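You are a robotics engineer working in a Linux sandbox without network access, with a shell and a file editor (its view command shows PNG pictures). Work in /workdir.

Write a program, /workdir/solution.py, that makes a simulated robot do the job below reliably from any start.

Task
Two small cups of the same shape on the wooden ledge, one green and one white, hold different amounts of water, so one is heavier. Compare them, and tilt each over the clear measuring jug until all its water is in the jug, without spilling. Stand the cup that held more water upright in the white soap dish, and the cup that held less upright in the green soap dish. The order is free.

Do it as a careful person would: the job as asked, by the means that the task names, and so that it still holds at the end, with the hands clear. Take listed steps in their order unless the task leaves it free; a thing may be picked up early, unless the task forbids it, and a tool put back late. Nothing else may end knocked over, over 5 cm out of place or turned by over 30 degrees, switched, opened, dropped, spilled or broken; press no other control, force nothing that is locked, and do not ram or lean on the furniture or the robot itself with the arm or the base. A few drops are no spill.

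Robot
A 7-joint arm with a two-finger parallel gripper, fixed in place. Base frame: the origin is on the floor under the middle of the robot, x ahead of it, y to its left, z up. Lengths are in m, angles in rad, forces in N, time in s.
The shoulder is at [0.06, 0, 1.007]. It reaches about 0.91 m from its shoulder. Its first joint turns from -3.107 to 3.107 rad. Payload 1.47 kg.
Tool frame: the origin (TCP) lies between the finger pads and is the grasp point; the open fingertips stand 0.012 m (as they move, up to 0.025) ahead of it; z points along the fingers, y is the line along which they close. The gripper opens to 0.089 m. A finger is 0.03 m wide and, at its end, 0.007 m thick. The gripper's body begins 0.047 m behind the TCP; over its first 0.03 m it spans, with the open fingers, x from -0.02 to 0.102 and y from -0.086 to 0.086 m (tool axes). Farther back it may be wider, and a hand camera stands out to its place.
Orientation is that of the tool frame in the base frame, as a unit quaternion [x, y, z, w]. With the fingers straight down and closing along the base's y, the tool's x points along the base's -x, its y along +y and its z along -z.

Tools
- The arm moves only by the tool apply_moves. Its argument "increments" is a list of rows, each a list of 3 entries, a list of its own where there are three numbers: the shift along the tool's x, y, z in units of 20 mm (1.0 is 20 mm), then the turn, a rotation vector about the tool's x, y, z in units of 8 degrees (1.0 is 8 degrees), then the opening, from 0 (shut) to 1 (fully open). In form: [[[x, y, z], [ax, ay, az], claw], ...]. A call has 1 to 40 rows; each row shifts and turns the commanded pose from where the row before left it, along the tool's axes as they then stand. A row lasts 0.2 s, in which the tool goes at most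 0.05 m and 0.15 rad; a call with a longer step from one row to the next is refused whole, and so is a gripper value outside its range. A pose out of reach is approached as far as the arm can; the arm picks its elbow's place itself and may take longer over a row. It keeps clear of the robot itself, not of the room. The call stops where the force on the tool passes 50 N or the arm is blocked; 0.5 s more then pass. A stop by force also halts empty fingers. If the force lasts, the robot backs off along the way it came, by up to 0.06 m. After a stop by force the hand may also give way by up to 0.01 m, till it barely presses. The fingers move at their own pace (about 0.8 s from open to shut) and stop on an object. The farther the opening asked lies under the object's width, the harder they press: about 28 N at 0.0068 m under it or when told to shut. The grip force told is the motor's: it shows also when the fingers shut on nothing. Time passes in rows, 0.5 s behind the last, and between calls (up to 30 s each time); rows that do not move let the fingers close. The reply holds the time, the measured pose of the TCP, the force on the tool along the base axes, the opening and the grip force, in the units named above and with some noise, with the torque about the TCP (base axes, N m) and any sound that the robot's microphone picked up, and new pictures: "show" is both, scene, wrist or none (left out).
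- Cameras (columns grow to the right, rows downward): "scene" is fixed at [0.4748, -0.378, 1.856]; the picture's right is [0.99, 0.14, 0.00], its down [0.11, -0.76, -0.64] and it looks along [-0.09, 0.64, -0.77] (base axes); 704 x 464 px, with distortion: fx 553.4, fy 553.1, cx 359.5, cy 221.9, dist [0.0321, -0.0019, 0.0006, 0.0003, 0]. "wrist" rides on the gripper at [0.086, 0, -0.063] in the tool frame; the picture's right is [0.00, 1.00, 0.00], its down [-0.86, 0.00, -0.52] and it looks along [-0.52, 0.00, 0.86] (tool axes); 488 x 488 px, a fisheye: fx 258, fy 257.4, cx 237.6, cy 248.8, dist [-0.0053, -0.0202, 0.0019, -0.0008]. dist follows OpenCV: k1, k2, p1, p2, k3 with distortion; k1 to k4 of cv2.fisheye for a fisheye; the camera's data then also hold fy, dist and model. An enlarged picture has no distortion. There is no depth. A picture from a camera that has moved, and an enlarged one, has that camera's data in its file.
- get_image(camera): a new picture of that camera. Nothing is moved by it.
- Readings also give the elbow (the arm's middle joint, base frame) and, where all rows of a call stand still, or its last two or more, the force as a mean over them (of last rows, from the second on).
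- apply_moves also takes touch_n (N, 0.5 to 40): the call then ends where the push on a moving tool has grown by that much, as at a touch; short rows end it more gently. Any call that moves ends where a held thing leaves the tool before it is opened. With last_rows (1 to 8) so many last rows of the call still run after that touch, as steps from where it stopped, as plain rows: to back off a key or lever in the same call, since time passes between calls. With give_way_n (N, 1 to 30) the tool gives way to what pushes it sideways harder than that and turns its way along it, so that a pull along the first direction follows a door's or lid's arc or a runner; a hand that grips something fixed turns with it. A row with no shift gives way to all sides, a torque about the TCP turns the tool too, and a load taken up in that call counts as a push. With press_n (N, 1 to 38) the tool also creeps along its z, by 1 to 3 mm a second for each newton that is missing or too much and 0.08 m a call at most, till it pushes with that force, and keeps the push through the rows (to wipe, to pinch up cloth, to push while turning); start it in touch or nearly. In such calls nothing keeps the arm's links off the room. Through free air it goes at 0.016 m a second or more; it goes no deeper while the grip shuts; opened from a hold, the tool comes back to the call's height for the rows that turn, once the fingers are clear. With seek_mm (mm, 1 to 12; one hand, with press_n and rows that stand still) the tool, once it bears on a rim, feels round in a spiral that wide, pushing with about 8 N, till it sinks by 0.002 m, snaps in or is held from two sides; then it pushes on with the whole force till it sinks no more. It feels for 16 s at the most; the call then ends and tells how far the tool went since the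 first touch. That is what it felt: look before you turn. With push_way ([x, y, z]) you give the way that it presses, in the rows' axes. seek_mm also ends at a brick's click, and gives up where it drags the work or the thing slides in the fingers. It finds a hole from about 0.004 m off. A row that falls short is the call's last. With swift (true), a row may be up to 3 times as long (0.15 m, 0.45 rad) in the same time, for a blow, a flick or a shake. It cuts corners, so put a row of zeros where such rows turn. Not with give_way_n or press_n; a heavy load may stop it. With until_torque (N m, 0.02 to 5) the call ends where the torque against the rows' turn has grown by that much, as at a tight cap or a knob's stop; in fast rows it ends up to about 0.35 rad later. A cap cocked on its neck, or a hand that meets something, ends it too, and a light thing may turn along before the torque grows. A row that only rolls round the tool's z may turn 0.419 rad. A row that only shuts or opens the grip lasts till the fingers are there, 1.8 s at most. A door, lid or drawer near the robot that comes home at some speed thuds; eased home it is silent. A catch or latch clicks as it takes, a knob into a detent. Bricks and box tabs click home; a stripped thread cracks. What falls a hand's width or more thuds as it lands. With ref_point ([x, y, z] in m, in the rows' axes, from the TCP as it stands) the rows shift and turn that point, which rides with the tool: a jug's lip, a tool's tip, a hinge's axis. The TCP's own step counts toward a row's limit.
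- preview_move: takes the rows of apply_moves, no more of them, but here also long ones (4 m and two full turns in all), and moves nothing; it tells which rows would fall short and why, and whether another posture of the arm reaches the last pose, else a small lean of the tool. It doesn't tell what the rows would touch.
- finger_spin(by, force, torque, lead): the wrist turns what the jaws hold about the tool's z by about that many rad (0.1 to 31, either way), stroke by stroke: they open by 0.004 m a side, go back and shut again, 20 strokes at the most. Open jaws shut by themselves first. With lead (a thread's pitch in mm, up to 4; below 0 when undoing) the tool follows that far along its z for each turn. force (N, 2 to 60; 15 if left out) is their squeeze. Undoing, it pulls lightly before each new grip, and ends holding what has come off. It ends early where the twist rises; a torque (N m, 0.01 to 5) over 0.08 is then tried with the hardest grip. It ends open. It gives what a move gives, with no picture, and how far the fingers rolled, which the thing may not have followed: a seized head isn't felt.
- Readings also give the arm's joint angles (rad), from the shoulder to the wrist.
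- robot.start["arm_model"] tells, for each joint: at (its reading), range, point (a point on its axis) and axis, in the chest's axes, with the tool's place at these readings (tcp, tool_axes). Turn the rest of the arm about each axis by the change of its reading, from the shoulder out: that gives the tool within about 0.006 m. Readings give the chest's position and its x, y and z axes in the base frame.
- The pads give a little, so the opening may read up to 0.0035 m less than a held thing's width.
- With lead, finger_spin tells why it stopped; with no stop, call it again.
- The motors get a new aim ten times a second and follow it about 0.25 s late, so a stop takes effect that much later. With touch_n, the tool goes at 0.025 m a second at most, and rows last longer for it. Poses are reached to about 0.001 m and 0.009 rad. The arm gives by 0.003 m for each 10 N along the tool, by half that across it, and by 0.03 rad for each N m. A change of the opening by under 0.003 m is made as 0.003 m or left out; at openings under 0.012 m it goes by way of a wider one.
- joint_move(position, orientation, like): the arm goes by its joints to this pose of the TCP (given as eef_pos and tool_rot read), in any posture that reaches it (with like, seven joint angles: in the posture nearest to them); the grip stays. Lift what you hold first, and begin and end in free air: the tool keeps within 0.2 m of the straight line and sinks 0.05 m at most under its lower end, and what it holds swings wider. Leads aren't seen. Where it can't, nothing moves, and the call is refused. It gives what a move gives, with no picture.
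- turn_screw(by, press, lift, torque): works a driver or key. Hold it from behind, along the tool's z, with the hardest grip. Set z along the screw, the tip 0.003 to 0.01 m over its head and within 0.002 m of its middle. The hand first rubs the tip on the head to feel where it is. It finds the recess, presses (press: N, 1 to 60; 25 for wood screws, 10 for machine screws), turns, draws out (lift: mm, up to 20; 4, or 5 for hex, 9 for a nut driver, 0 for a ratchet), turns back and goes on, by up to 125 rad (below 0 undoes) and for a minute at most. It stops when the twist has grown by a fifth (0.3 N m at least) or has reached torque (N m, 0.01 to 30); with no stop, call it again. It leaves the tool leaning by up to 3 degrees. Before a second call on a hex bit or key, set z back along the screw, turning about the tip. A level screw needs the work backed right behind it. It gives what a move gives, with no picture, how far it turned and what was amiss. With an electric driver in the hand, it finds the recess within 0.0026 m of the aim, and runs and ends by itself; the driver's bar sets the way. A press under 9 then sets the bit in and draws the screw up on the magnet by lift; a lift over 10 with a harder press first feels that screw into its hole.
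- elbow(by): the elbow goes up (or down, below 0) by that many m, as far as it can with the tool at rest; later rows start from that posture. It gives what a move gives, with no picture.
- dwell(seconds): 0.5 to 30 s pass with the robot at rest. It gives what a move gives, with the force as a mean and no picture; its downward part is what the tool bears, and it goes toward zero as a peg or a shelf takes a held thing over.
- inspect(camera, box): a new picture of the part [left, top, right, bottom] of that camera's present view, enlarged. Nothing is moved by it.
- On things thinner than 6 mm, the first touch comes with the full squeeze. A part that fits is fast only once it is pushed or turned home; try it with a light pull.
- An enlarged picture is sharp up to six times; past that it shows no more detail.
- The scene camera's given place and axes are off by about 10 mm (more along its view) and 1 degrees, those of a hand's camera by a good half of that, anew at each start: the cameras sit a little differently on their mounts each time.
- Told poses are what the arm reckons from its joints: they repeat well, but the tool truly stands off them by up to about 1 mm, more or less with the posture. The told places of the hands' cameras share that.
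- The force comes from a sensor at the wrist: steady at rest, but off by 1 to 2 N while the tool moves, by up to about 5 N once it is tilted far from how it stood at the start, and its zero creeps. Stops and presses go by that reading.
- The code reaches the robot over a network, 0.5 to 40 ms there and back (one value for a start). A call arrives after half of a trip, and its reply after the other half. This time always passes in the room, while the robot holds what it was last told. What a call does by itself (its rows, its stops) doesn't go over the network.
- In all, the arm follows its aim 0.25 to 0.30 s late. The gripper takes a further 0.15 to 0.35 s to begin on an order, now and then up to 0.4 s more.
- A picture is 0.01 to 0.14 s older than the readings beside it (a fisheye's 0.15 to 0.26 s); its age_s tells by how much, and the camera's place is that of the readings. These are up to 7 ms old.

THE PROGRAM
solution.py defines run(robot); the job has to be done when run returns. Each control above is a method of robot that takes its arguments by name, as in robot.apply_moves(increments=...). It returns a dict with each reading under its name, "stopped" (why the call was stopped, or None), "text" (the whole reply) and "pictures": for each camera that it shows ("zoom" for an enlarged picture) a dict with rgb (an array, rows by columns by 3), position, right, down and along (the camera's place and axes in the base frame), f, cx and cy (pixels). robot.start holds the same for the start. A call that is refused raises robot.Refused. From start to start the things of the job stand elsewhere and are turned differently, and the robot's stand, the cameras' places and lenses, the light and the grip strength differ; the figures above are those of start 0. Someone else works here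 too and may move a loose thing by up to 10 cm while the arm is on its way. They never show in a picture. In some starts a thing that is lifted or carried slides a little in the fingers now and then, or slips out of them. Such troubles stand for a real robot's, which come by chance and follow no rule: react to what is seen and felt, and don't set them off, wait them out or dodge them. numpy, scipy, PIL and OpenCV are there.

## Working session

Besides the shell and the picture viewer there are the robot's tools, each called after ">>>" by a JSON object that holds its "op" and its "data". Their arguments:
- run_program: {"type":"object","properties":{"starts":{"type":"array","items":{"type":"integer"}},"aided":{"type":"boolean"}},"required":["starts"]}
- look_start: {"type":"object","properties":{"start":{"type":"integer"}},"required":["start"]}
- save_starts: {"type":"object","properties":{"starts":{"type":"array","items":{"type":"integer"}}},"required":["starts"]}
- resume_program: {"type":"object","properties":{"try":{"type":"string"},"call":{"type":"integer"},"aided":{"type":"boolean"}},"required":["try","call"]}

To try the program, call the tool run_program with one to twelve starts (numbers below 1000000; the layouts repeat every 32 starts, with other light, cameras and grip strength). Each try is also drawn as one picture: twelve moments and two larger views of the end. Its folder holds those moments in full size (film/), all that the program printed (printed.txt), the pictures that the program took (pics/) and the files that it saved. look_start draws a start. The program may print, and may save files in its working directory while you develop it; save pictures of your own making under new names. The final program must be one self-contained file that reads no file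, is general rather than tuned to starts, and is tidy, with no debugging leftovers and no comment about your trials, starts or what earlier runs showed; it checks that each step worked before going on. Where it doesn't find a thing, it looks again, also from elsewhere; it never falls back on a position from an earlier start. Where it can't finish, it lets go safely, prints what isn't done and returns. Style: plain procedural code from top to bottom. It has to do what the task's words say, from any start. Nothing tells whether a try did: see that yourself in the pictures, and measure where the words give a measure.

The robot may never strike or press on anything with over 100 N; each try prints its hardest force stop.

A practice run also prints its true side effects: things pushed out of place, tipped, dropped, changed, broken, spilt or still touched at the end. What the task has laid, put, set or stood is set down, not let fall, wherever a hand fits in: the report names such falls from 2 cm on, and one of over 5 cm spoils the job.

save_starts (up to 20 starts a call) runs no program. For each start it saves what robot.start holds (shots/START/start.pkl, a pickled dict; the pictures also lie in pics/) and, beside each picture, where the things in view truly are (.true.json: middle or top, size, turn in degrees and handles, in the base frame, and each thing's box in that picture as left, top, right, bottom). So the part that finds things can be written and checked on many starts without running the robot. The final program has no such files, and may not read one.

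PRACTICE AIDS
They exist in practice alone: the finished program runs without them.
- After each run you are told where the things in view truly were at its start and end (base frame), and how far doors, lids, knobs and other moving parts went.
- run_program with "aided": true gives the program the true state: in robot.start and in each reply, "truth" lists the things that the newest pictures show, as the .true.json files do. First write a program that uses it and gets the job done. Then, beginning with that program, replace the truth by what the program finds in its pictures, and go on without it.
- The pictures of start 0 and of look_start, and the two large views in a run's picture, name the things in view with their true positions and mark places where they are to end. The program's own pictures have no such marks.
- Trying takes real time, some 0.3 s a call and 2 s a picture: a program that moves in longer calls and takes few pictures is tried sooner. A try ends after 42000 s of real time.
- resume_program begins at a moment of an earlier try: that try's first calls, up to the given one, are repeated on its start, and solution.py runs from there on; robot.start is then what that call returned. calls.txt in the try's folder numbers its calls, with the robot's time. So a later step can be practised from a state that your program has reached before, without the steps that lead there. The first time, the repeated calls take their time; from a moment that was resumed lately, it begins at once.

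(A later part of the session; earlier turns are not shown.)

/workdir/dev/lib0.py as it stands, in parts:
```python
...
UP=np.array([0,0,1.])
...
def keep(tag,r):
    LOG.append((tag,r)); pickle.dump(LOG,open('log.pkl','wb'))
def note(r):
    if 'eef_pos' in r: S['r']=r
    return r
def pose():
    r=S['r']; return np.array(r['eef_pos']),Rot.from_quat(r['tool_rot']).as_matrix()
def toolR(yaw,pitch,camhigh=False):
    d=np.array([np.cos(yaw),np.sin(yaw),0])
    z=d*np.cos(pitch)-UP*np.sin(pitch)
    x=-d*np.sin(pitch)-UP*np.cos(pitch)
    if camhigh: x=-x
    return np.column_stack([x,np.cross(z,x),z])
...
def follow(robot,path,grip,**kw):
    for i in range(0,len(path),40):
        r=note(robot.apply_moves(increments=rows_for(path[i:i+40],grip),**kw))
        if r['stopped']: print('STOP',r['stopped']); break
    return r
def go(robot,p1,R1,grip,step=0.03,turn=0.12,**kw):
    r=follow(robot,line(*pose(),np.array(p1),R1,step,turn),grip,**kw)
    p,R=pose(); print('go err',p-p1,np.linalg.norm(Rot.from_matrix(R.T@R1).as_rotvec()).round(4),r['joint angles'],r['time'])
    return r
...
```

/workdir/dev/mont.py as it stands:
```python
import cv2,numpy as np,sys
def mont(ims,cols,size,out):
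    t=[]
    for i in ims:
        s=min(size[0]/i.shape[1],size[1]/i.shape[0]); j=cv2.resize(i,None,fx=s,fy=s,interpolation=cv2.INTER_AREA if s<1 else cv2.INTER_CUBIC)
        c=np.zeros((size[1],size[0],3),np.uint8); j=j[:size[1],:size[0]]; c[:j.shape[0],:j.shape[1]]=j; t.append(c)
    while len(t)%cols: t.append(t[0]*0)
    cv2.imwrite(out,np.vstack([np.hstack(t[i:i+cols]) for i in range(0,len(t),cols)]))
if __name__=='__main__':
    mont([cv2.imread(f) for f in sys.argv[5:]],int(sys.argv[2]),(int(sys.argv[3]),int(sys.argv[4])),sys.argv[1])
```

>>> {"op": "run_program", "data": {"starts": [0,32,64,96,128], "aided": true}}

```text
start 0: the program ran to its end; ended at 111 s after 69 calls; force stops 0; side effects: candle cup was dropped, not set down; picture: runs/004_start0/film.png
truly, at the start (base frame, m): candle cup middle [0.53, 0.132, 0.956], turned 104.0 degrees; measuring jug middle [0.45, 0.268, 1.002], turned -147.0 degrees; soap dish middle [0.643, 0.064, 0.941], turned 45.0 degrees; candle cup middle [0.368, 0.384, 0.956], turned 162.0 degrees; soap dish middle [0.275, 0.472, 0.941], turned 161.0 degrees; toilet roll middle [0.127, 0.52, 1.172], turned -25.0 degrees; toilet roll middle [0.13, 0.547, 1.075], turned 25.0 degrees; air freshener can middle [0.219, 0.593, 1.075], turned 105.0 degrees
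truly, at the end (base frame, m): candle cup middle [0.643, 0.064, 0.96], turned 104.0 degrees; measuring jug middle [0.45, 0.268, 1.002], turned -147.0 degrees; soap dish middle [0.643, 0.064, 0.941], turned 45.0 degrees; candle cup middle [0.276, 0.472, 0.96], turned 153.0 degrees; soap dish middle [0.275, 0.472, 0.941], turned 161.0 degrees; toilet roll middle [0.127, 0.52, 1.172], turned -25.0 degrees; air freshener can middle [0.219, 0.593, 1.075], turned 105.0 degrees; toilet roll middle [0.13, 0.547, 1.075], turned 25.0 degrees
STOP stopped in row 9: the force on the tool changed by as much as was asked; the commanded pose now lies on the row's line, as far along as the tool got

start 32: the program ran to its end; ended at 102 s after 39 calls; force stops 0; side effects: none; picture: runs/004_start32/film.png
truly, at the start (base frame, m): candle cup middle [0.53, 0.132, 0.956], turned 104.0 degrees; measuring jug middle [0.45, 0.268, 1.002], turned -147.0 degrees; soap dish middle [0.643, 0.064, 0.941], turned 45.0 degrees; candle cup middle [0.368, 0.384, 0.956], turned 162.0 degrees; soap dish middle [0.275, 0.472, 0.941], turned 161.0 degrees
truly, at the end (base frame, m): candle cup middle [0.643, 0.064, 0.96], turned 105.0 degrees; measuring jug middle [0.45, 0.268, 1.002], turned -147.0 degrees; soap dish middle [0.643, 0.064, 0.941], turned 45.0 degrees; candle cup middle [0.276, 0.472, 0.96], turned 160.0 degrees; soap dish middle [0.275, 0.472, 0.941], turned 161.0 degrees; toilet roll middle [0.127, 0.52, 1.172], turned -25.0 degrees; air freshener can middle [0.218, 0.593, 1.075], turned 105.0 degrees; toilet roll middle [0.129, 0.547, 1.075], turned 25.0 degrees
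STOP stopped in row 10: the force on the tool changed by as much as was asked; the commanded pose now lies on the row's line, as far along as the tool got
STOP stopped in row 11: the force on the tool changed by as much as was asked; the commanded pose now lies on the row's line, as far along as the tool got

start 64: the program ran to its end; ended at 86 s after 37 calls; force stops 0; side effects: none; picture: runs/004_start64/film.png
truly, at the start (base frame, m): candle cup middle [0.53, 0.132, 0.956], turned 104.0 degrees; measuring jug middle [0.45, 0.268, 1.002], turned -147.0 degrees; soap dish middle [0.643, 0.064, 0.941], turned 45.0 degrees; candle cup middle [0.368, 0.384, 0.956], turned 162.0 degrees; soap dish middle [0.275, 0.472, 0.941], turned 161.0 degrees
truly, at the end (base frame, m): candle cup middle [0.643, 0.064, 0.96], turned 105.0 degrees; measuring jug middle [0.45, 0.268, 1.002], turned -147.0 degrees; soap dish middle [0.643, 0.064, 0.941], turned 45.0 degrees; candle cup middle [0.275, 0.472, 0.96], turned 160.0 degrees; soap dish middle [0.275, 0.472, 0.941], turned 161.0 degrees; toilet roll middle [0.127, 0.52, 1.172], turned -25.0 degrees; air freshener can middle [0.218, 0.593, 1.075], turned 105.0 degrees; toilet roll middle [0.129, 0.547, 1.075], turned 25.0 degrees
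STOP stopped in row 9: the force on the tool changed by as much as was asked; the commanded pose now lies on the row's line, as far along as the tool got
STOP stopped in row 10: the force on the tool changed by as much as was asked; the commanded pose now lies on the row's line, as far along as the tool got

start 96: the program ran to its end; ended at 96 s after 39 calls; force stops 0; side effects: none; picture: runs/004_start96/film.png
truly, at the start (base frame, m): candle cup middle [0.53, 0.132, 0.956], turned 104.0 degrees; measuring jug middle [0.45, 0.268, 1.002], turned -147.0 degrees; soap dish middle [0.643, 0.064, 0.941], turned 45.0 degrees; candle cup middle [0.368, 0.384, 0.956], turned 162.0 degrees; soap dish middle [0.275, 0.472, 0.941], turned 161.0 degrees; toilet roll middle [0.127, 0.52, 1.172], turned -25.0 degrees; toilet roll middle [0.13, 0.547, 1.075], turned 25.0 degrees
truly, at the end (base frame, m): candle cup middle [0.644, 0.064, 0.96], turned 105.0 degrees; measuring jug middle [0.45, 0.268, 1.002], turned -147.0 degrees; soap dish middle [0.644, 0.063, 0.941], turned 45.0 degrees; candle cup middle [0.274, 0.471, 0.96], turned 158.0 degrees; soap dish middle [0.275, 0.472, 0.941], turned 161.0 degrees; toilet roll middle [0.127, 0.52, 1.172], turned -25.0 degrees; air freshener can middle [0.219, 0.593, 1.075], turned 105.0 degrees; toilet roll middle [0.13, 0.547, 1.075], turned 25.0 degrees
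STOP stopped in row 10: the force on the tool changed by as much as was asked; the commanded pose now lies on the row's line, as far along as the tool got
STOP stopped in row 11: the force on the tool changed by as much as was asked; the commanded pose now lies on the row's line, as far along as the tool got

start 128: the program ran to its end; ended at 138 s after 43 calls; force stops 0; side effects: something was spilt; picture: runs/004_start128/film.png
truly, at the start (base frame, m): candle cup middle [0.53, 0.132, 0.956], turned 104.0 degrees; measuring jug middle [0.45, 0.268, 1.002], turned -147.0 degrees; soap dish middle [0.643, 0.064, 0.941], turned 45.0 degrees; candle cup middle [0.368, 0.384, 0.956], turned 162.0 degrees; soap dish middle [0.275, 0.472, 0.941], turned 161.0 degrees
truly, at the end (base frame, m): candle cup middle [0.645, 0.063, 0.96], turned 114.0 degrees; measuring jug middle [0.45, 0.268, 1.002], turned -147.0 degrees; soap dish middle [0.643, 0.064, 0.941], turned 45.0 degrees; candle cup middle [0.277, 0.472, 0.96], turned 158.0 degrees; soap dish middle [0.275, 0.472, 0.941], turned 161.0 degrees; toilet roll middle [0.127, 0.52, 1.172], turned -25.0 degrees; air freshener can middle [0.219, 0.593, 1.075], turned 105.0 degrees; toilet roll middle [0.13, 0.547, 1.075], turned 25.0 degrees
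STOP stopped in row 9: the force on the tool changed by as much as was asked; the commanded pose now lies on the row's line, as far along as the tool got
STOP stopped in row 10: the force on the tool changed by as much as was asked; the commanded pose now lies on the row's line, as far along as the tool got
```

```bash
cd /workdir/dev; python3 -c "
from mont import *
import pickle
ims=[];pre=[]
for s in (0,32,64,96,128):
    L=pickle.load(open(f'../runs/004_start{s}/log.pkl','rb'))
    g=lambda ts,c:[r['pictures'][c]['rgb'][...,::-1] for t,r in L if t in ts]
    if s==0: mont([z[:,130:580] for z in g(['pourz'],'zoom')],6,(300,305),'../pics/a.png')
    ims+=g(['after'],'zoom')[1:]; pre+=g(['prez'],'zoom')
mont(ims+pre[0::2]+pre[1::2],5,(340,340),'../pics/b.png')
"; tail -12 ../runs/004_start0/calls.txt | cut -c1-200
```

```text
58 86.5 s inspect
59 88.1 s apply_moves
60 88.1 s inspect
61 90.7 s dwell
62 95.2 s apply_moves
63 98.8 s apply_moves
64 100.1 s apply_moves
65 105.8 s apply_moves
66 107.0 s apply_moves
67 108.3 s apply_moves
68 110.8 s apply_moves
69 110.9 s inspect
```

View /workdir/pics/a.png

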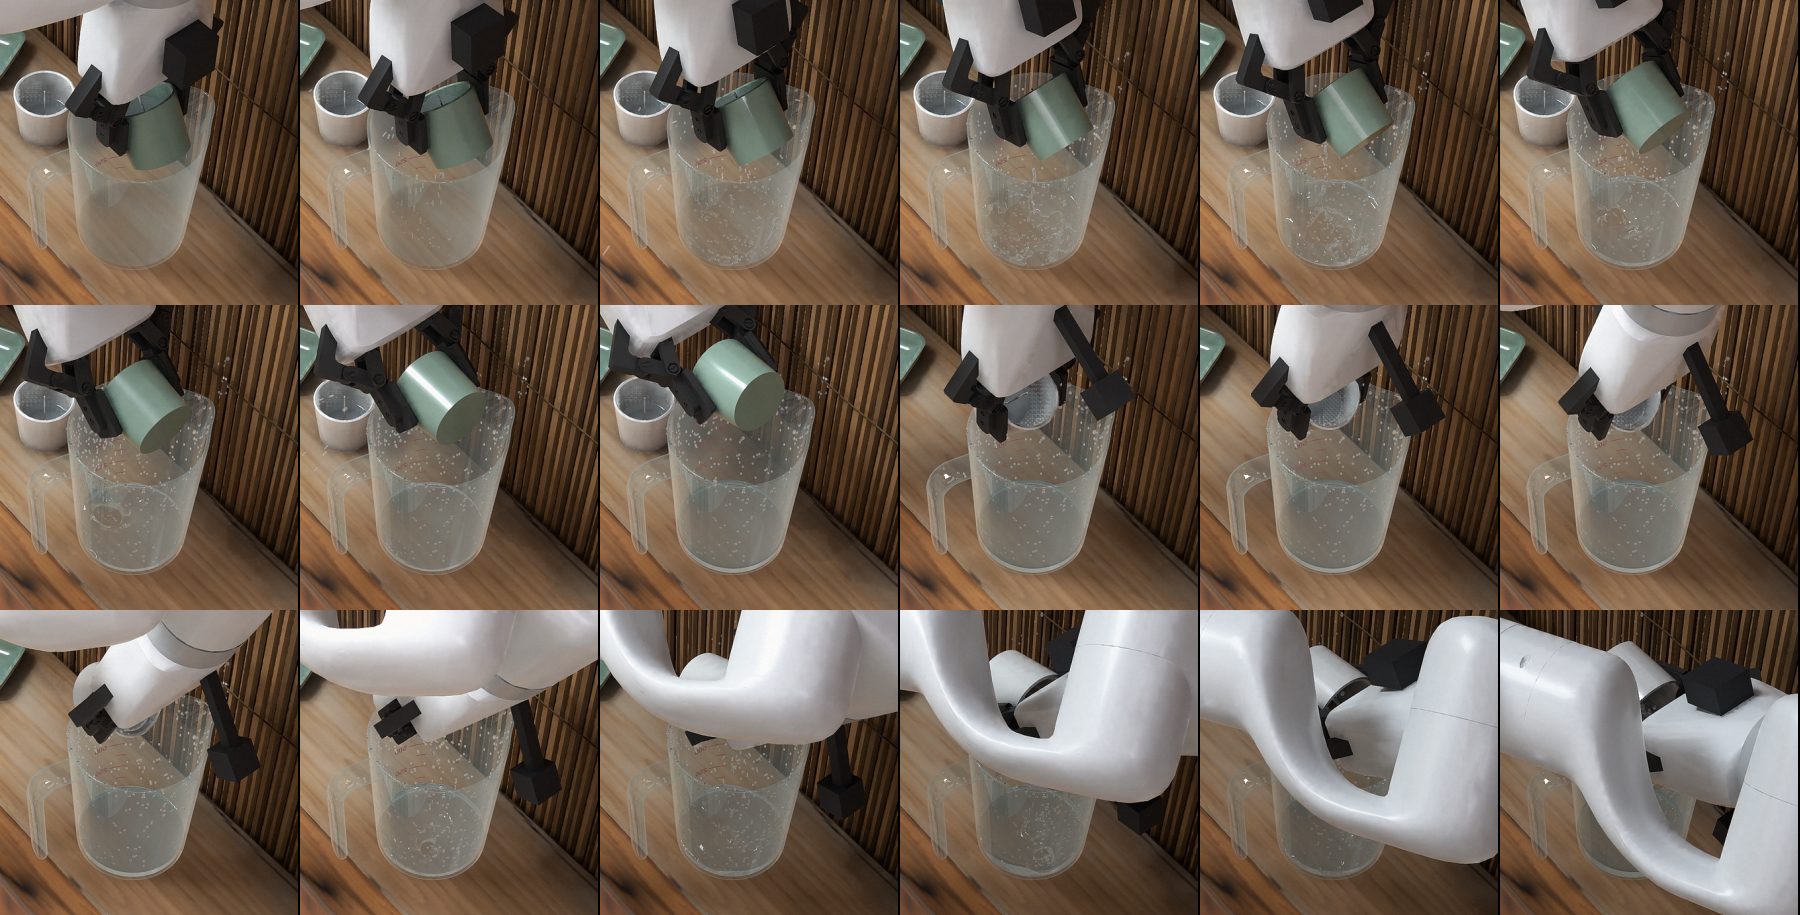

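View /workdir/pics/b.png

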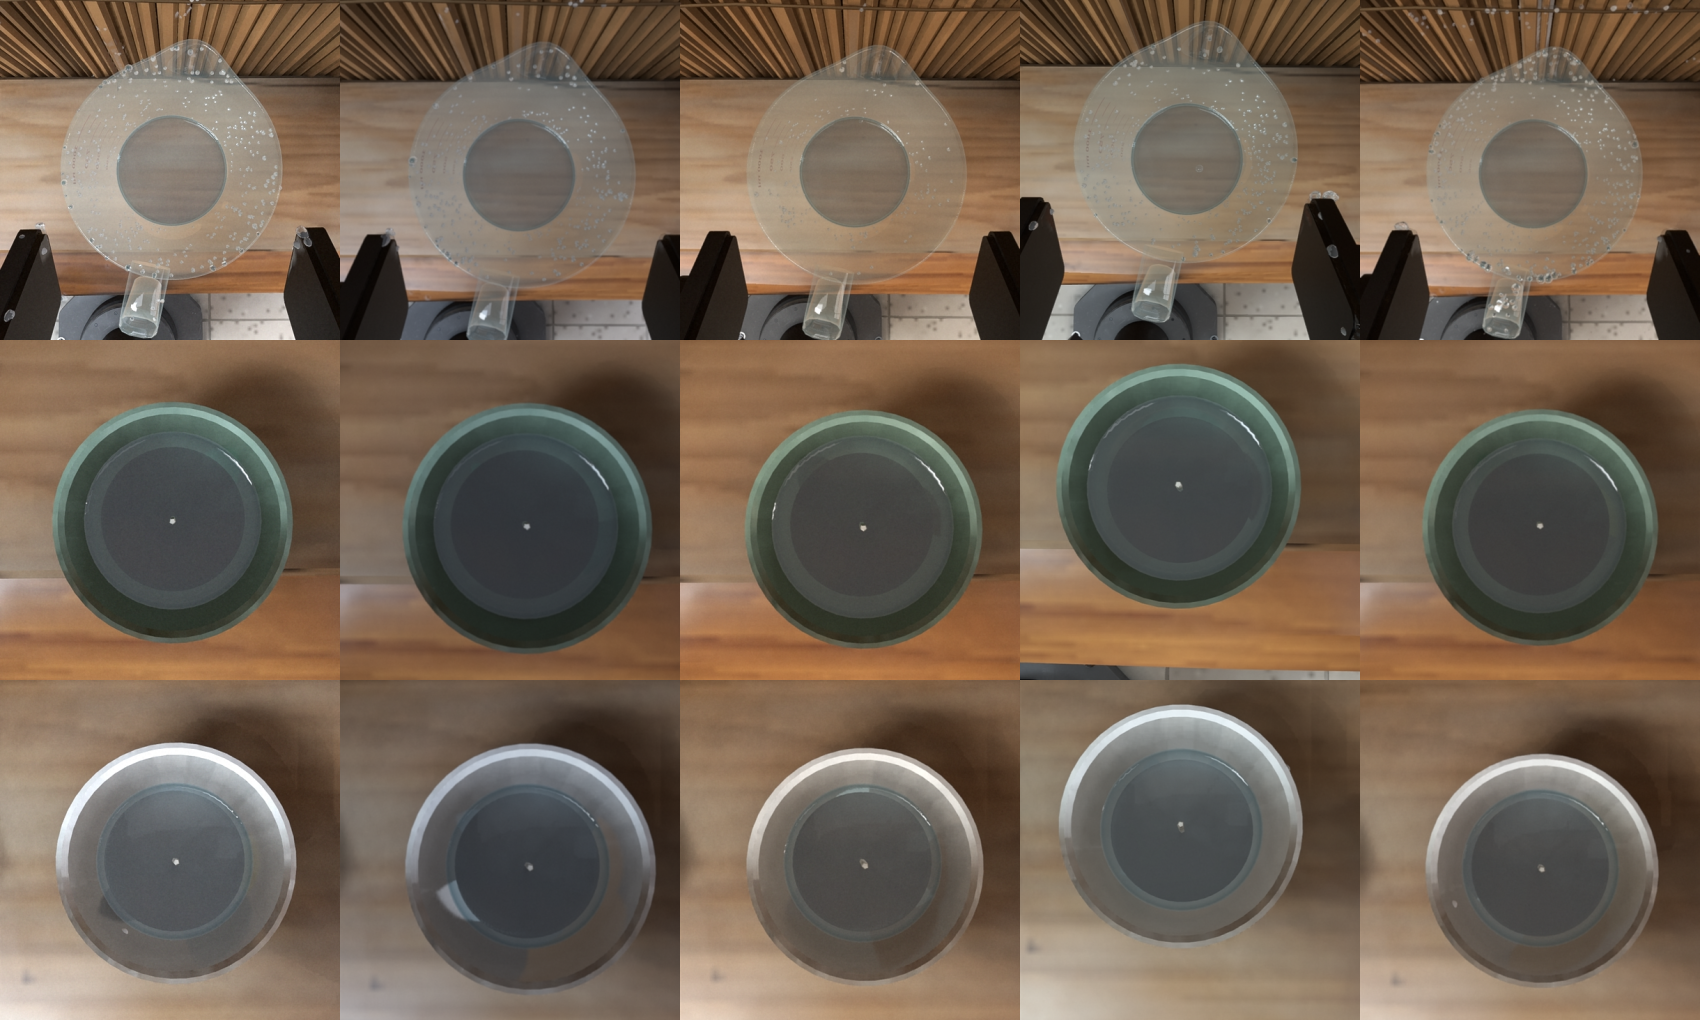

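```bash
cd /workdir/dev; python3 -c "
import pickle,numpy as np
for s in (0,128):
  L=pickle.load(open(f'../runs/004_start{s}/log.pkl','rb'))
  for t,r in L:
    if t in('pourz','over'): print(t,r.get('opening'),[(x['centre'],x['tilt']) for x in r.get('truth',[]) if 'cup' in x['name'] and x['centre'][2]>1])
"; ls ../runs/004_start0/film; cat ../runs/004_start0/printed.txt
```

```text
over 0.0577 [([0.465, 0.261, 1.118], 0)]
pourz None [([0.472, 0.256, 1.101], 35)]
pourz None [([0.473, 0.254, 1.104], 42)]
pourz None [([0.471, 0.255, 1.107], 50)]
pourz None [([0.471, 0.256, 1.111], 58)]
pourz None [([0.47, 0.256, 1.114], 66)]
pourz None [([0.466, 0.26, 1.118], 74)]
pourz None [([0.466, 0.261, 1.122], 82)]
pourz None [([0.462, 0.263, 1.129], 90)]
pourz None [([0.459, 0.268, 1.139], 100)]
over 0.056 [([0.449, 0.278, 1.119], 0)]
pourz None [([0.441, 0.285, 1.1], 34)]
pourz None [([0.441, 0.286, 1.105], 42)]
pourz None [([0.441, 0.285, 1.108], 49)]
pourz None [([0.443, 0.285, 1.111], 58)]
pourz None [([0.443, 0.282, 1.115], 66)]
pourz None [([0.446, 0.282, 1.118], 74)]
pourz None [([0.447, 0.279, 1.123], 81)]
pourz None [([0.451, 0.276, 1.13], 90)]
pourz None [([0.454, 0.272, 1.138], 100)]
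over 0.0552 [([0.465, 0.261, 1.118], 1)]
pourz None [([0.459, 0.267, 1.138], 96)]
over 0.056 [([0.449, 0.277, 1.118], 1)]
pourz None [([0.454, 0.272, 1.139], 99)]
00_0s.png
01_15s.png
02_21s.png
03_32s.png
04_39s.png
05_52s.png
06_58s.png
07_73s.png
08_78s.png
09_91s.png
10_99s.png
11_111s.png
STOP stopped in row 9: the force on the tool changed by as much as was asked; the commanded pose now lies on the row's line, as far along as the tool got
```

View /workdir/runs/004_start0/film.png

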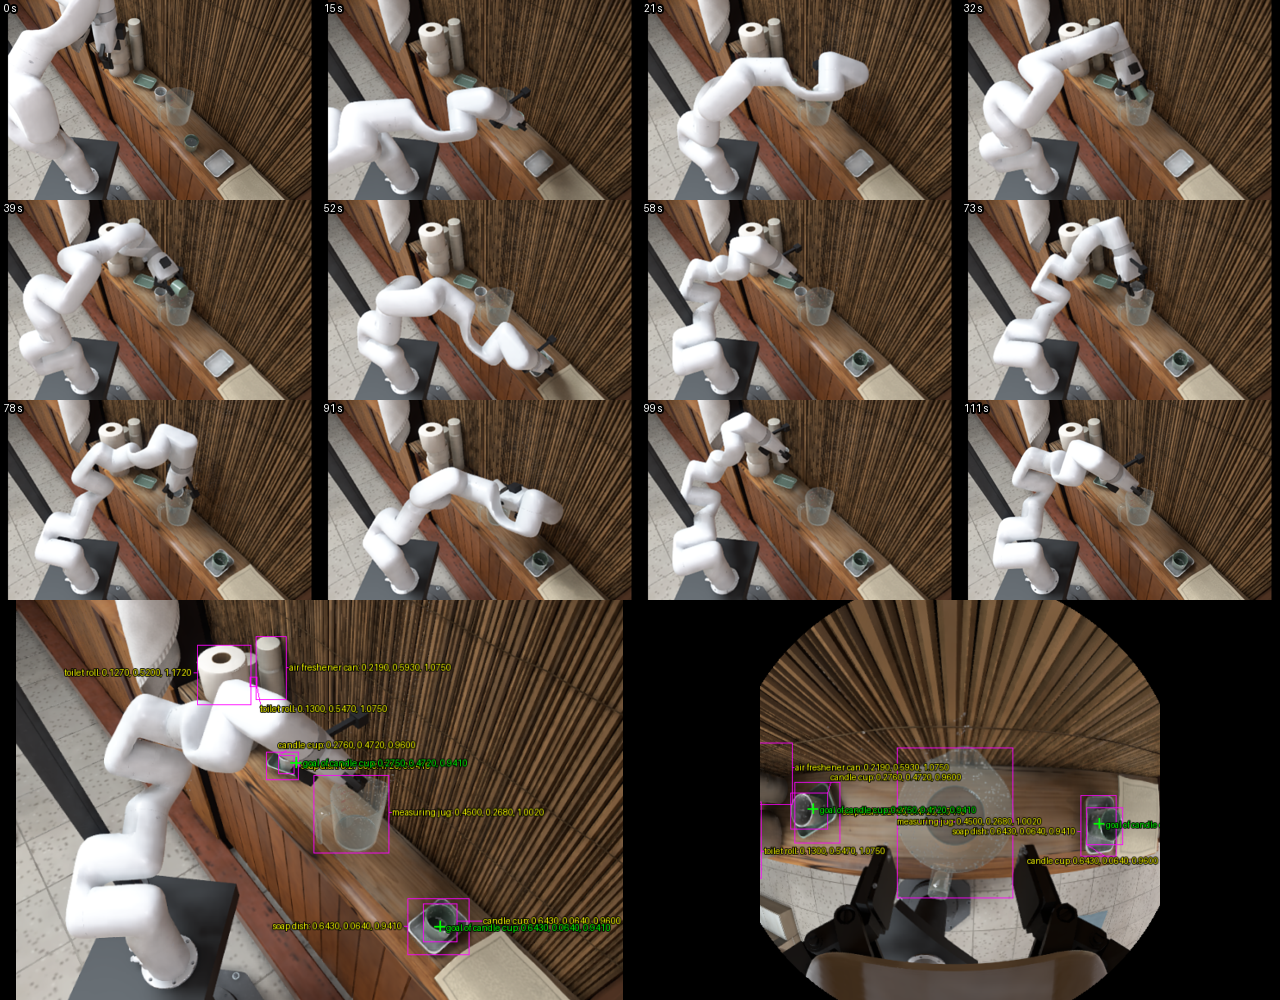

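```bash
cd /workdir; sed -n 24,40p runs/004_start0/calls.txt | tr '\n' ';'; cat > dev/e4.py <<'E'
def grip(robot,g,**kw):
    return note(robot.apply_moves(increments=[[[0,0,0],[0,0,0],g]],**kw))
def run(robot):
    note(robot.start)
    def sh(r): print(r['time'],r['eef_pos'],r['opening'],r['grip_force'],r['contact_force'],r['text'].split('\n')[-1][:150],[(x['centre'],x['tilt']) for x in r.get('truth',[]) if 'cup' in x['name']]); keep('x',r)
    a=np.radians(45); n=np.array([np.cos(a),np.sin(a),0]);R=toolR(a,np.radians(55),True)
    d=np.array([0.275,0.472,0.93])
    sh(robot.start)
    sh(go(robot,d+UP*0.21,R,0.5,show='wrist'))
    sh(go(robot,d+UP*0.07,R,0.5,show='wrist'))
    sh(go(robot,d+UP*0.04,R,0.5,step=0.003,touch_n=3,show='wrist'))
    sh(grip(robot,0.8,show='wrist'))
    sh(go(robot,d+UP*0.2-n*0.04,R,0.8,show='wrist'))
E
cat dev/lib0.py dev/e4.py > solution.py
```

```text
24 34.4 s inspect;25 36.0 s apply_moves;26 36.0 s inspect;27 38.5 s dwell;28 43.1 s apply_moves;29 46.6 s apply_moves;30 48.1 s apply_moves;31 50.6 s apply_moves;32 51.7 s apply_moves;33 53.4 s apply_moves;34 56.5 s apply_moves;35 56.5 s inspect;36 58.3 s apply_moves;37 59.6 s apply_moves;38 59.6 s inspect;39 61.6 s apply_moves;40 62.9 s apply_moves;
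```

>>> {"op": "resume_program", "data": {"try": "004_start0", "call": 62, "aided": true}}

```text
start 0: the program ran to its end; ended at 108 s after 5 calls; force stops 0; side effects: candle cup was dropped, not set down; picture: runs/005_start0/film.png
truly, at the start (base frame, m): candle cup middle [0.53, 0.132, 0.956], turned 104.0 degrees; measuring jug middle [0.45, 0.268, 1.002], turned -147.0 degrees; soap dish middle [0.643, 0.064, 0.941], turned 45.0 degrees; candle cup middle [0.368, 0.384, 0.956], turned 162.0 degrees; soap dish middle [0.275, 0.472, 0.941], turned 161.0 degrees; toilet roll middle [0.127, 0.52, 1.172], turned -25.0 degrees; toilet roll middle [0.13, 0.547, 1.075], turned 25.0 degrees; air freshener can middle [0.219, 0.593, 1.075], turned 105.0 degrees
truly, at the end (base frame, m): candle cup middle [0.643, 0.064, 0.96], turned 104.0 degrees; measuring jug middle [0.45, 0.268, 1.002], turned -147.0 degrees; soap dish middle [0.643, 0.064, 0.941], turned 45.0 degrees; candle cup middle [0.286, 0.464, 0.96], turned -171.0 degrees; soap dish middle [0.276, 0.471, 0.941], turned 161.0 degrees; toilet roll middle [0.127, 0.52, 1.172], turned -25.0 degrees; air freshener can middle [0.219, 0.593, 1.075], turned 105.0 degrees; toilet roll middle [0.13, 0.547, 1.075], turned 25.0 degrees; toilet roll middle [0.117, 0.552, 0.978], turned -15.0 degrees; tall pillar candle middle [0.137, 0.667, 1.025], turned 45.0 degrees; white hand towel middle [-0.092, 0.65, 1.317], its own corners [[-0.137, 0.597, 1.156], [-0.118, 0.605, 0.986], [-0.145, 0.728, 1.305], [-0.087, 0.65, 1.695]], 10% lying open
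95.2 [0.4474, 0.2788, 1.1359] 0.056 28.0 [0.2, 0.2, -1.2] chest axes: [[1.0, 0.0, 0.0], [0.0, 1.0, 0.0], [0.0, 0.0, 1.0]] [([0.643, 0.064, 0.96], 0), ([0.447, 0.279, 1.12], 1)]
go err [0.0009 0.0009 0.0001] 0.0084 [2.068, 1.728, -2.571, 1.951, 1.721, 2.026, -0.428] 98.5
98.5 [0.2759, 0.4729, 1.1401] 0.056 28.6 [0.2, -0.3, -0.7] chest axes: [[1.0, 0.0, 0.0], [0.0, 1.0, 0.0], [0.0, 0.0, 1.0]] [([0.643, 0.064, 0.96], 0), ([0.276, 0.473, 1.124], 1)]
go err [ 0.001  -0.0003  0.0439] 0.0027 [2.075, 2.056, -2.524, 2.196, 1.922, 2.066, -0.384] 99.9
99.9 [0.276, 0.4717, 1.0439] 0.056 27.5 [-0.2, -0.5, -0.6] chest axes: [[1.0, 0.0, 0.0], [0.0, 1.0, 0.0], [0.0, 0.0, 1.0]] [([0.643, 0.064, 0.96], 0), ([0.276, 0.472, 1.028], 1)]
go err [0.0008 0.     0.074 ] 0.0031 [2.075, 2.056, -2.525, 2.194, 1.922, 2.066, -0.384] 105.5
105.5 [0.2758, 0.472, 1.044] 0.056 27.7 [-0.3, -0.4, -0.8] chest axes: [[1.0, 0.0, 0.0], [0.0, 1.0, 0.0], [0.0, 0.0, 1.0]] [([0.643, 0.064, 0.96], 0), ([0.276, 0.472, 1.028], 1)]
106.6 [0.2761, 0.4721, 1.0431] 0.0707 0.0 [-0.1, -0.4, 0.0] chest axes: [[1.0, 0.0, 0.0], [0.0, 1.0, 0.0], [0.0, 0.0, 1.0]] [([0.643, 0.064, 0.96], 0), ([0.286, 0.464, 0.96], 0)]
go err [-0.0002 -0.0001  0.0002] 0.0025 [2.065, 1.831, -2.674, 2.077, 1.714, 2.15, -0.457] 107.9
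107.9 [0.2465, 0.4436, 1.1302] 0.0707 0.1 [0.1, -0.2, -0.3] chest axes: [[1.0, 0.0, 0.0], [0.0, 1.0, 0.0], [0.0, 0.0, 1.0]] [([0.643, 0.064, 0.96], 0), ([0.286, 0.464, 0.96], 0)]
```

```bash
cd /workdir; cat > dev/e5.py <<'E'
def grip(robot,g,**kw):
    return note(robot.apply_moves(increments=[[[0,0,0],[0,0,0],g]],**kw))
def jm(robot,p,R):
    w=p-R[:,2]*0.25; az=np.arctan2(w[1],w[0]-0.06)
    r=note(robot.joint_move(position=list(p),orientation=list(Rot.from_matrix(R).as_quat()),like=[az,-0.3,0,1.9,0,1.1,0])); print('JM',r['time'],r['joint angles'],r['elbow'],np.array(r['eef_pos'])-p,r['text'].split('\n')[-1][:100]); return r
def run(robot):
    note(robot.start)
    a=np.radians(45); n=np.array([np.cos(a),np.sin(a),0]);u=np.cross(UP,n)
    p,R=pose(); jm(robot,p,toolR(a,np.radians(75),True))
    R=toolR(a,np.radians(25),True)
    for uu,z in ((-0.3,1.25),(-0.3,1.1),(-0.31,1.17),(0.02,1.15)):
        go(robot,n*0.55+u*uu+UP*z,R,0)
        r=go(robot,n*0.64+u*uu+UP*z,R,0,step=0.003,touch_n=4); print('WALL',(np.array(r['eef_pos'])+R@[0.016,0,0.025])@n,r['contact_force'])
        go(robot,n*0.55+u*uu+UP*z,R,0)
    pit=np.radians(55)
    jug=np.array([0.45,0.268,1.0])
    for sg in (-1,1,-1):
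        R=toolR(a,pit,True)
        jm(robot,np.array([0.53,0.132,1.2]),R)
        R0=toolR(a+sg*np.radians(90),pit,True); t=sg*u
        lip=jug+UP*(0.145+0.07)+t*0.018
        off=-(t*0.03+UP*0.01)
        go(robot,lip+off,R0,0.6,step=0.01,turn=0.06)
        last=0
        for th in (35,70,105,0):
            path=[]
            for q in np.linspace(last,th,int(abs(th-last)/6)+1)[1:]:
                Q=Rot.from_rotvec(np.cross(UP,t)*np.radians(q)).as_matrix()
                path.append((lip-UP*np.interp(q,[0,35,80,100],[0,0.04,0.05,0.04])+Q@off,Q@R0))
            r=follow(robot,path,0.6); last=th; print(th,len(path),r['time'],r['joint angles'],r['elbow'])
        go(robot,np.array([0.3,0.42,1.3]),R,0.6)
        r=note(robot.elbow(by=0.2)); print('ELB',r['time'],r['joint angles'],r['elbow'])
    print(robot.preview_move(increments=[[[0,0,30],[0,0,0],1]]))
    print(robot.get_image(camera='wrist').keys())
E
cat dev/lib0.py dev/e5.py > solution.py
```

```text
(no output)
```

>>> {"op": "run_program", "data": {"starts": [0], "aided": true}}

```text
start 0: the program ran to its end; ended at 96 s after 39 calls; force stops 0; side effects: none; picture: runs/006_start0/film.png
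truly, at the start (base frame, m): candle cup middle [0.53, 0.132, 0.956], turned 104.0 degrees; measuring jug middle [0.45, 0.268, 1.002], turned -147.0 degrees; soap dish middle [0.643, 0.064, 0.941], turned 45.0 degrees; candle cup middle [0.368, 0.384, 0.956], turned 162.0 degrees; soap dish middle [0.275, 0.472, 0.941], turned 161.0 degrees; toilet roll middle [0.127, 0.52, 1.172], turned -25.0 degrees; toilet roll middle [0.13, 0.547, 1.075], turned 25.0 degrees; air freshener can middle [0.219, 0.593, 1.075], turned 105.0 degrees
truly, at the end (base frame, m): candle cup middle [0.53, 0.132, 0.956], turned 104.0 degrees; measuring jug middle [0.45, 0.268, 1.002], turned -147.0 degrees; soap dish middle [0.643, 0.064, 0.941], turned 45.0 degrees; candle cup middle [0.368, 0.384, 0.956], turned 162.0 degrees; soap dish middle [0.275, 0.472, 0.941], turned 161.0 degrees; toilet roll middle [0.127, 0.52, 1.172], turned -25.0 degrees; air freshener can middle [0.219, 0.593, 1.075], turned 105.0 degrees; toilet roll middle [0.13, 0.547, 1.075], turned 25.0 degrees; toilet roll middle [0.117, 0.552, 0.978], turned -15.0 degrees; tall pillar candle middle [0.137, 0.667, 1.025], turned 45.0 degrees
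ELB 73.8 [0.916, -0.278, 0.169, 1.599, -0.131, 1.236, 0.312] [0.0337, -0.0192, 1.3028]
JM 76.4 [0.654, -0.354, -0.415, 1.922, 0.197, 1.026, -0.621] [0.0279, -0.0509, 1.298] [0.0003 0.0009 0.0003] chest axes: [[1.0, 0.0, 0.0], [0.0, 1.0, 0.0], [0.0, 0.0, 1.0]]
go err [-0.0003 -0.0007  0.0003] 0.0062 [0.325, 0.044, 0.646, 1.428, -0.637, 1.768, 1.66] 83.1
35 5 84.6 [0.148, 0.068, 0.51, 1.342, -0.031, 1.735, 1.433] [0.121, 0.0351, 1.2959]
70 5 86.3 [-0.035, 0.241, 0.429, 1.203, 0.494, 1.927, 1.307] [0.177, 0.018, 1.2801]
105 5 88.0 [-0.204, 0.429, 0.435, 1.234, 0.953, 2.089, 1.292] [0.2261, -0.012, 1.254]
0 17 91.9 [0.361, 0.04, 0.602, 1.435, -0.634, 1.756, 1.658] [0.1009, 0.0469, 1.2979]
go err [-0.0013 -0.0003  0.0006] 0.0022 [0.66, -0.302, 0.365, 1.602, -0.045, 1.227, 0.257] 95.2
ELB 96.1 [0.658, -0.302, 0.363, 1.604, -0.044, 1.227, 0.258] [0.0169, -0.0099, 1.3008]
{'stopped': None, 'text': 'every row is in reach', 'every row is in reach': '', 'truth': [{'name': 'candle cup', 'centre': [0.53, 0.132, 0.956], 'size': [0.06, 0.06, 0.053], 'yaw': 104.0, 'tilt': 0, 'foot_top_z': [0.93, 0.983]}, {'name': 'measuring jug', 'centre': [0.45, 0.268, 1.002], 'size': [0.173, 0.12, 0.145], 'yaw': -147.0, 'tilt': 0, 'foot_top_z': [0.93, 1.075], 'handles': [[0.383, 0.224, 1.01]]}, {'name': 'soap dish', 'centre': [0.643, 0.064, 0.941], 'size': [0.11, 0.078, 0.022], 'yaw': 45.0, 'tilt': 0, 'foot_top_z': [0.93, 0.952]}, {'name': 'candle cup', 'centre': [0.368, 0.384, 0.956], 'size': [0.06, 0.06, 0.053], 'yaw': 162.0, 'tilt': 0, 'foot_top_z': [0.93, 0.983]}, {'name': 'soap dish', 'centre': [0.275, 0.472, 0.941], 'size': [0.11, 0.078, 0.022], 'yaw': 161.0, 'tilt': 0, 'foot_top_z': [0.93, 0.952]}, {'name': 'toilet roll', 'centre': [0.127, 0.52, 1.172], 'size': [0.112, 0.112, 0.097], 'yaw': -25.0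, 'tilt': 0, 'foot_top_z': [1.124, 1.221]}, {'name': 'air freshener can', 'centre': [0.219, 0.593, 1.075], 'size': [0.06, 0.06, 0.29], 'yaw': 105.0, 'tilt': 0, 'foot_top_z': [0.93, 1.22]}, {'name': 'toilet roll', 'centre': [0.13, 0.547, 1.075], 'size': [0.112, 0.112, 0.097], 'yaw': 25.0, 'tilt': 0, 'foot_top_z': [1.027, 1.124]}, {'name': 'toilet roll', 'centre': [0.117, 0.552, 0.978], 'size': [0.112, 0.112, 0.097], 'yaw': -15.0, 'tilt': 0, 'foot_top_z': [0.93, 1.027]}, {'name': 'tall pillar candle', 'centre': [0.137, 0.667, 1.025], 'size': [0.06, 0.06, 0.19], 'yaw': 45.0, 'tilt': 0, 'foot_top_z': [0.93, 1.12]}], 'pictures': {}}
dict_keys(['stopped', 'text', 'taken', 'truth', 'pictures'])
```

```bash
cd /workdir; cut -c1-220 runs/006_start0/printed.txt | grep -v STOP
```

```text
JM 3.4 [0.883, -0.51, 0.04, 1.487, -0.019, 1.904, 0.126] [-0.003, -0.0739, 1.288] [ 0.      0.     -0.0001] chest axes: [[1.0, 0.0, 0.0], [0.0, 1.0, 0.0], [0.0, 0.0, 1.0]]
go err [-0.0013  0.0001 -0.0003] 0.004 [1.311, -0.478, -0.899, 2.04, 0.3, 0.379, -0.745] 7.2
go err [-0.0358 -0.0356 -0.0009] 0.0016 [1.503, -0.363, -1.068, 1.929, 0.401, 0.37, -0.799] 10.9
WALL 0.6189345103389922 [-1.3, -0.8, 0.1]
go err [ 0.0012 -0.0007 -0.0014] 0.0078 [1.309, -0.468, -0.902, 2.035, 0.305, 0.382, -0.754] 12.6
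go err [ 0.0005 -0.0002  0.0014] 0.0075 [1.604, -0.621, -1.199, 2.346, 0.38, 0.01, -1.023] 14.9
go err [-0.0403 -0.0399  0.0013] 0.0075 [1.791, -0.579, -1.333, 2.251, 0.394, -0.009, -1.018] 18.1
WALL 0.6127119706645504 [-0.4, -0.4, 0.0]
go err [-0.      0.0006 -0.0006] 0.006 [1.609, -0.618, -1.201, 2.354, 0.379, -0.012, -1.014] 19.2
go err [ 0.0001 -0.0001 -0.0004] 0.0029 [1.457, -0.543, -1.063, 2.206, 0.361, 0.194, -0.913] 21.1
go err [-0.0427 -0.0409 -0.0007] 0.0029 [1.627, -0.482, -1.192, 2.124, 0.4, 0.173, -0.925] 24.2
WALL 0.6103078076085162 [-0.6, -0.6, -0.4]
go err [0.0001 0.0003 0.0002] 0.0077 [1.45, -0.534, -1.056, 2.206, 0.358, 0.192, -0.909] 25.1
go err [ 0.001  -0.0009 -0.0001] 0.0057 [0.489, -0.482, 0.471, 2.536, 0.354, -0.084, -0.108] 28.0
go err [-0.0359 -0.0356  0.0009] 0.0035 [0.356, -0.347, 0.579, 2.416, 0.311, -0.108, -0.087] 31.6
WALL 0.6188637996608735 [-0.7, -0.7, 0.0]
go err [-0.0001  0.0003 -0.0004] 0.0057 [0.513, -0.475, 0.447, 2.532, 0.353, -0.077, -0.112] 32.6
JM 34.7 [0.651, -0.356, -0.415, 1.923, 0.201, 1.03, -0.625] [0.027, -0.0511, 1.298] [-0.0003 -0.0003 -0.0003] chest axes: [[1.0, -0.0001, 0.0], [0.0001, 1.0, 0.0], [0.0, 0.0, 1.0]]
go err [0.0007 0.0004 0.0007] 0.0057 [0.325, 0.042, 0.646, 1.433, -0.641, 1.759, 1.663] 40.6
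35 5 42.2 [0.148, 0.082, 0.517, 1.321, -0.037, 1.752, 1.443] [0.1251, 0.036, 1.295]
70 5 43.7 [-0.042, 0.232, 0.431, 1.22, 0.497, 1.92, 1.297] [0.1752, 0.0172, 1.2808]
105 5 45.2 [-0.206, 0.438, 0.443, 1.223, 0.951, 2.087, 1.299] [0.2279, -0.0119, 1.252]
0 17 49.2 [0.358, 0.037, 0.607, 1.438, -0.635, 1.756, 1.66] [0.0999, 0.047, 1.2982]
go err [ 0.0004  0.0007 -0.0006] 0.0031 [0.656, -0.297, 0.365, 1.602, -0.042, 1.225, 0.257] 52.5
ELB 53.3 [0.656, -0.297, 0.365, 1.604, -0.04, 1.225, 0.258] [0.018, -0.009, 1.3021]
JM 55.0 [0.639, -0.349, -0.407, 1.916, 0.208, 1.035, -0.628] [0.0282, -0.0491, 1.2991] [ 0.0003 -0.0002 -0.0002] chest axes: [[1.0, -0.0001, 0.0], [0.0001, 1.0, 0.0], [0.0, 0.0, 1.0]]
go err [ 0.      0.0005 -0.0002] 0.0046 [0.735, 0.326, -0.658, 1.07, 0.773, 2.114, -1.981] 61.1
35 5 62.7 [1.126, 0.099, -0.602, 1.312, 0.054, 1.751, -1.82] [0.1181, 0.052, 1.2941]
70 5 64.2 [1.33, 0.005, -0.421, 1.508, -0.611, 1.684, -1.501] [0.0929, 0.0432, 1.3]
105 5 65.7 [1.442, 0.066, -0.297, 1.679, -1.126, 1.838, -1.274] [0.0841, 0.067, 1.2959]
0 17 69.7 [0.735, 0.339, -0.674, 1.054, 0.782, 2.129, -1.981] [0.1831, 0.0669, 1.2701]
go err [-0.0001 -0.0007  0.0002] 0.0045 [0.915, -0.278, 0.171, 1.599, -0.133, 1.236, 0.318] 73.0
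ELB 73.8 [0.916, -0.278, 0.169, 1.599, -0.131, 1.236, 0.312] [0.0337, -0.0192, 1.3028]
JM 76.4 [0.654, -0.354, -0.415, 1.922, 0.197, 1.026, -0.621] [0.0279, -0.0509, 1.298] [0.0003 0.0009 0.0003] chest axes: [[1.0, 0.0, 0.0], [0.0, 1.0, 0.0], [0.0, 0.0, 1.0]]
go err [-0.0003 -0.0007  0.0003] 0.0062 [0.325, 0.044, 0.646, 1.428, -0.637, 1.768, 1.66] 83.1
35 5 84.6 [0.148, 0.068, 0.51, 1.342, -0.031, 1.735, 1.433] [0.121, 0.0351, 1.2959]
70 5 86.3 [-0.035, 0.241, 0.429, 1.203, 0.494, 1.927, 1.307] [0.177, 0.018, 1.2801]
105 5 88.0 [-0.204, 0.429, 0.435, 1.234, 0.953, 2.089, 1.292] [0.2261, -0.012, 1.254]
0 17 91.9 [0.361, 0.04, 0.602, 1.435, -0.634, 1.756, 1.658] [0.1009, 0.0469, 1.2979]
go err [-0.0013 -0.0003  0.0006] 0.0022 [0.66, -0.302, 0.365, 1.602, -0.045, 1.227, 0.257] 95.2
ELB 96.1 [0.658, -0.302, 0.363, 1.604, -0.044, 1.227, 0.258] [0.0169, -0.0099, 1.3008]
{'stopped': None, 'text': 'every row is in reach', 'every row is in reach': '', 'truth': [{'name': 'candle cup', 'centre': [0.53, 0.132, 0.956], 'size': [0.06, 0.06, 0.053], 'yaw': 104.0, 'tilt': 0, 'foot_top_z': [0.93, 
dict_keys(['stopped', 'text', 'taken', 'truth', 'pictures'])
```

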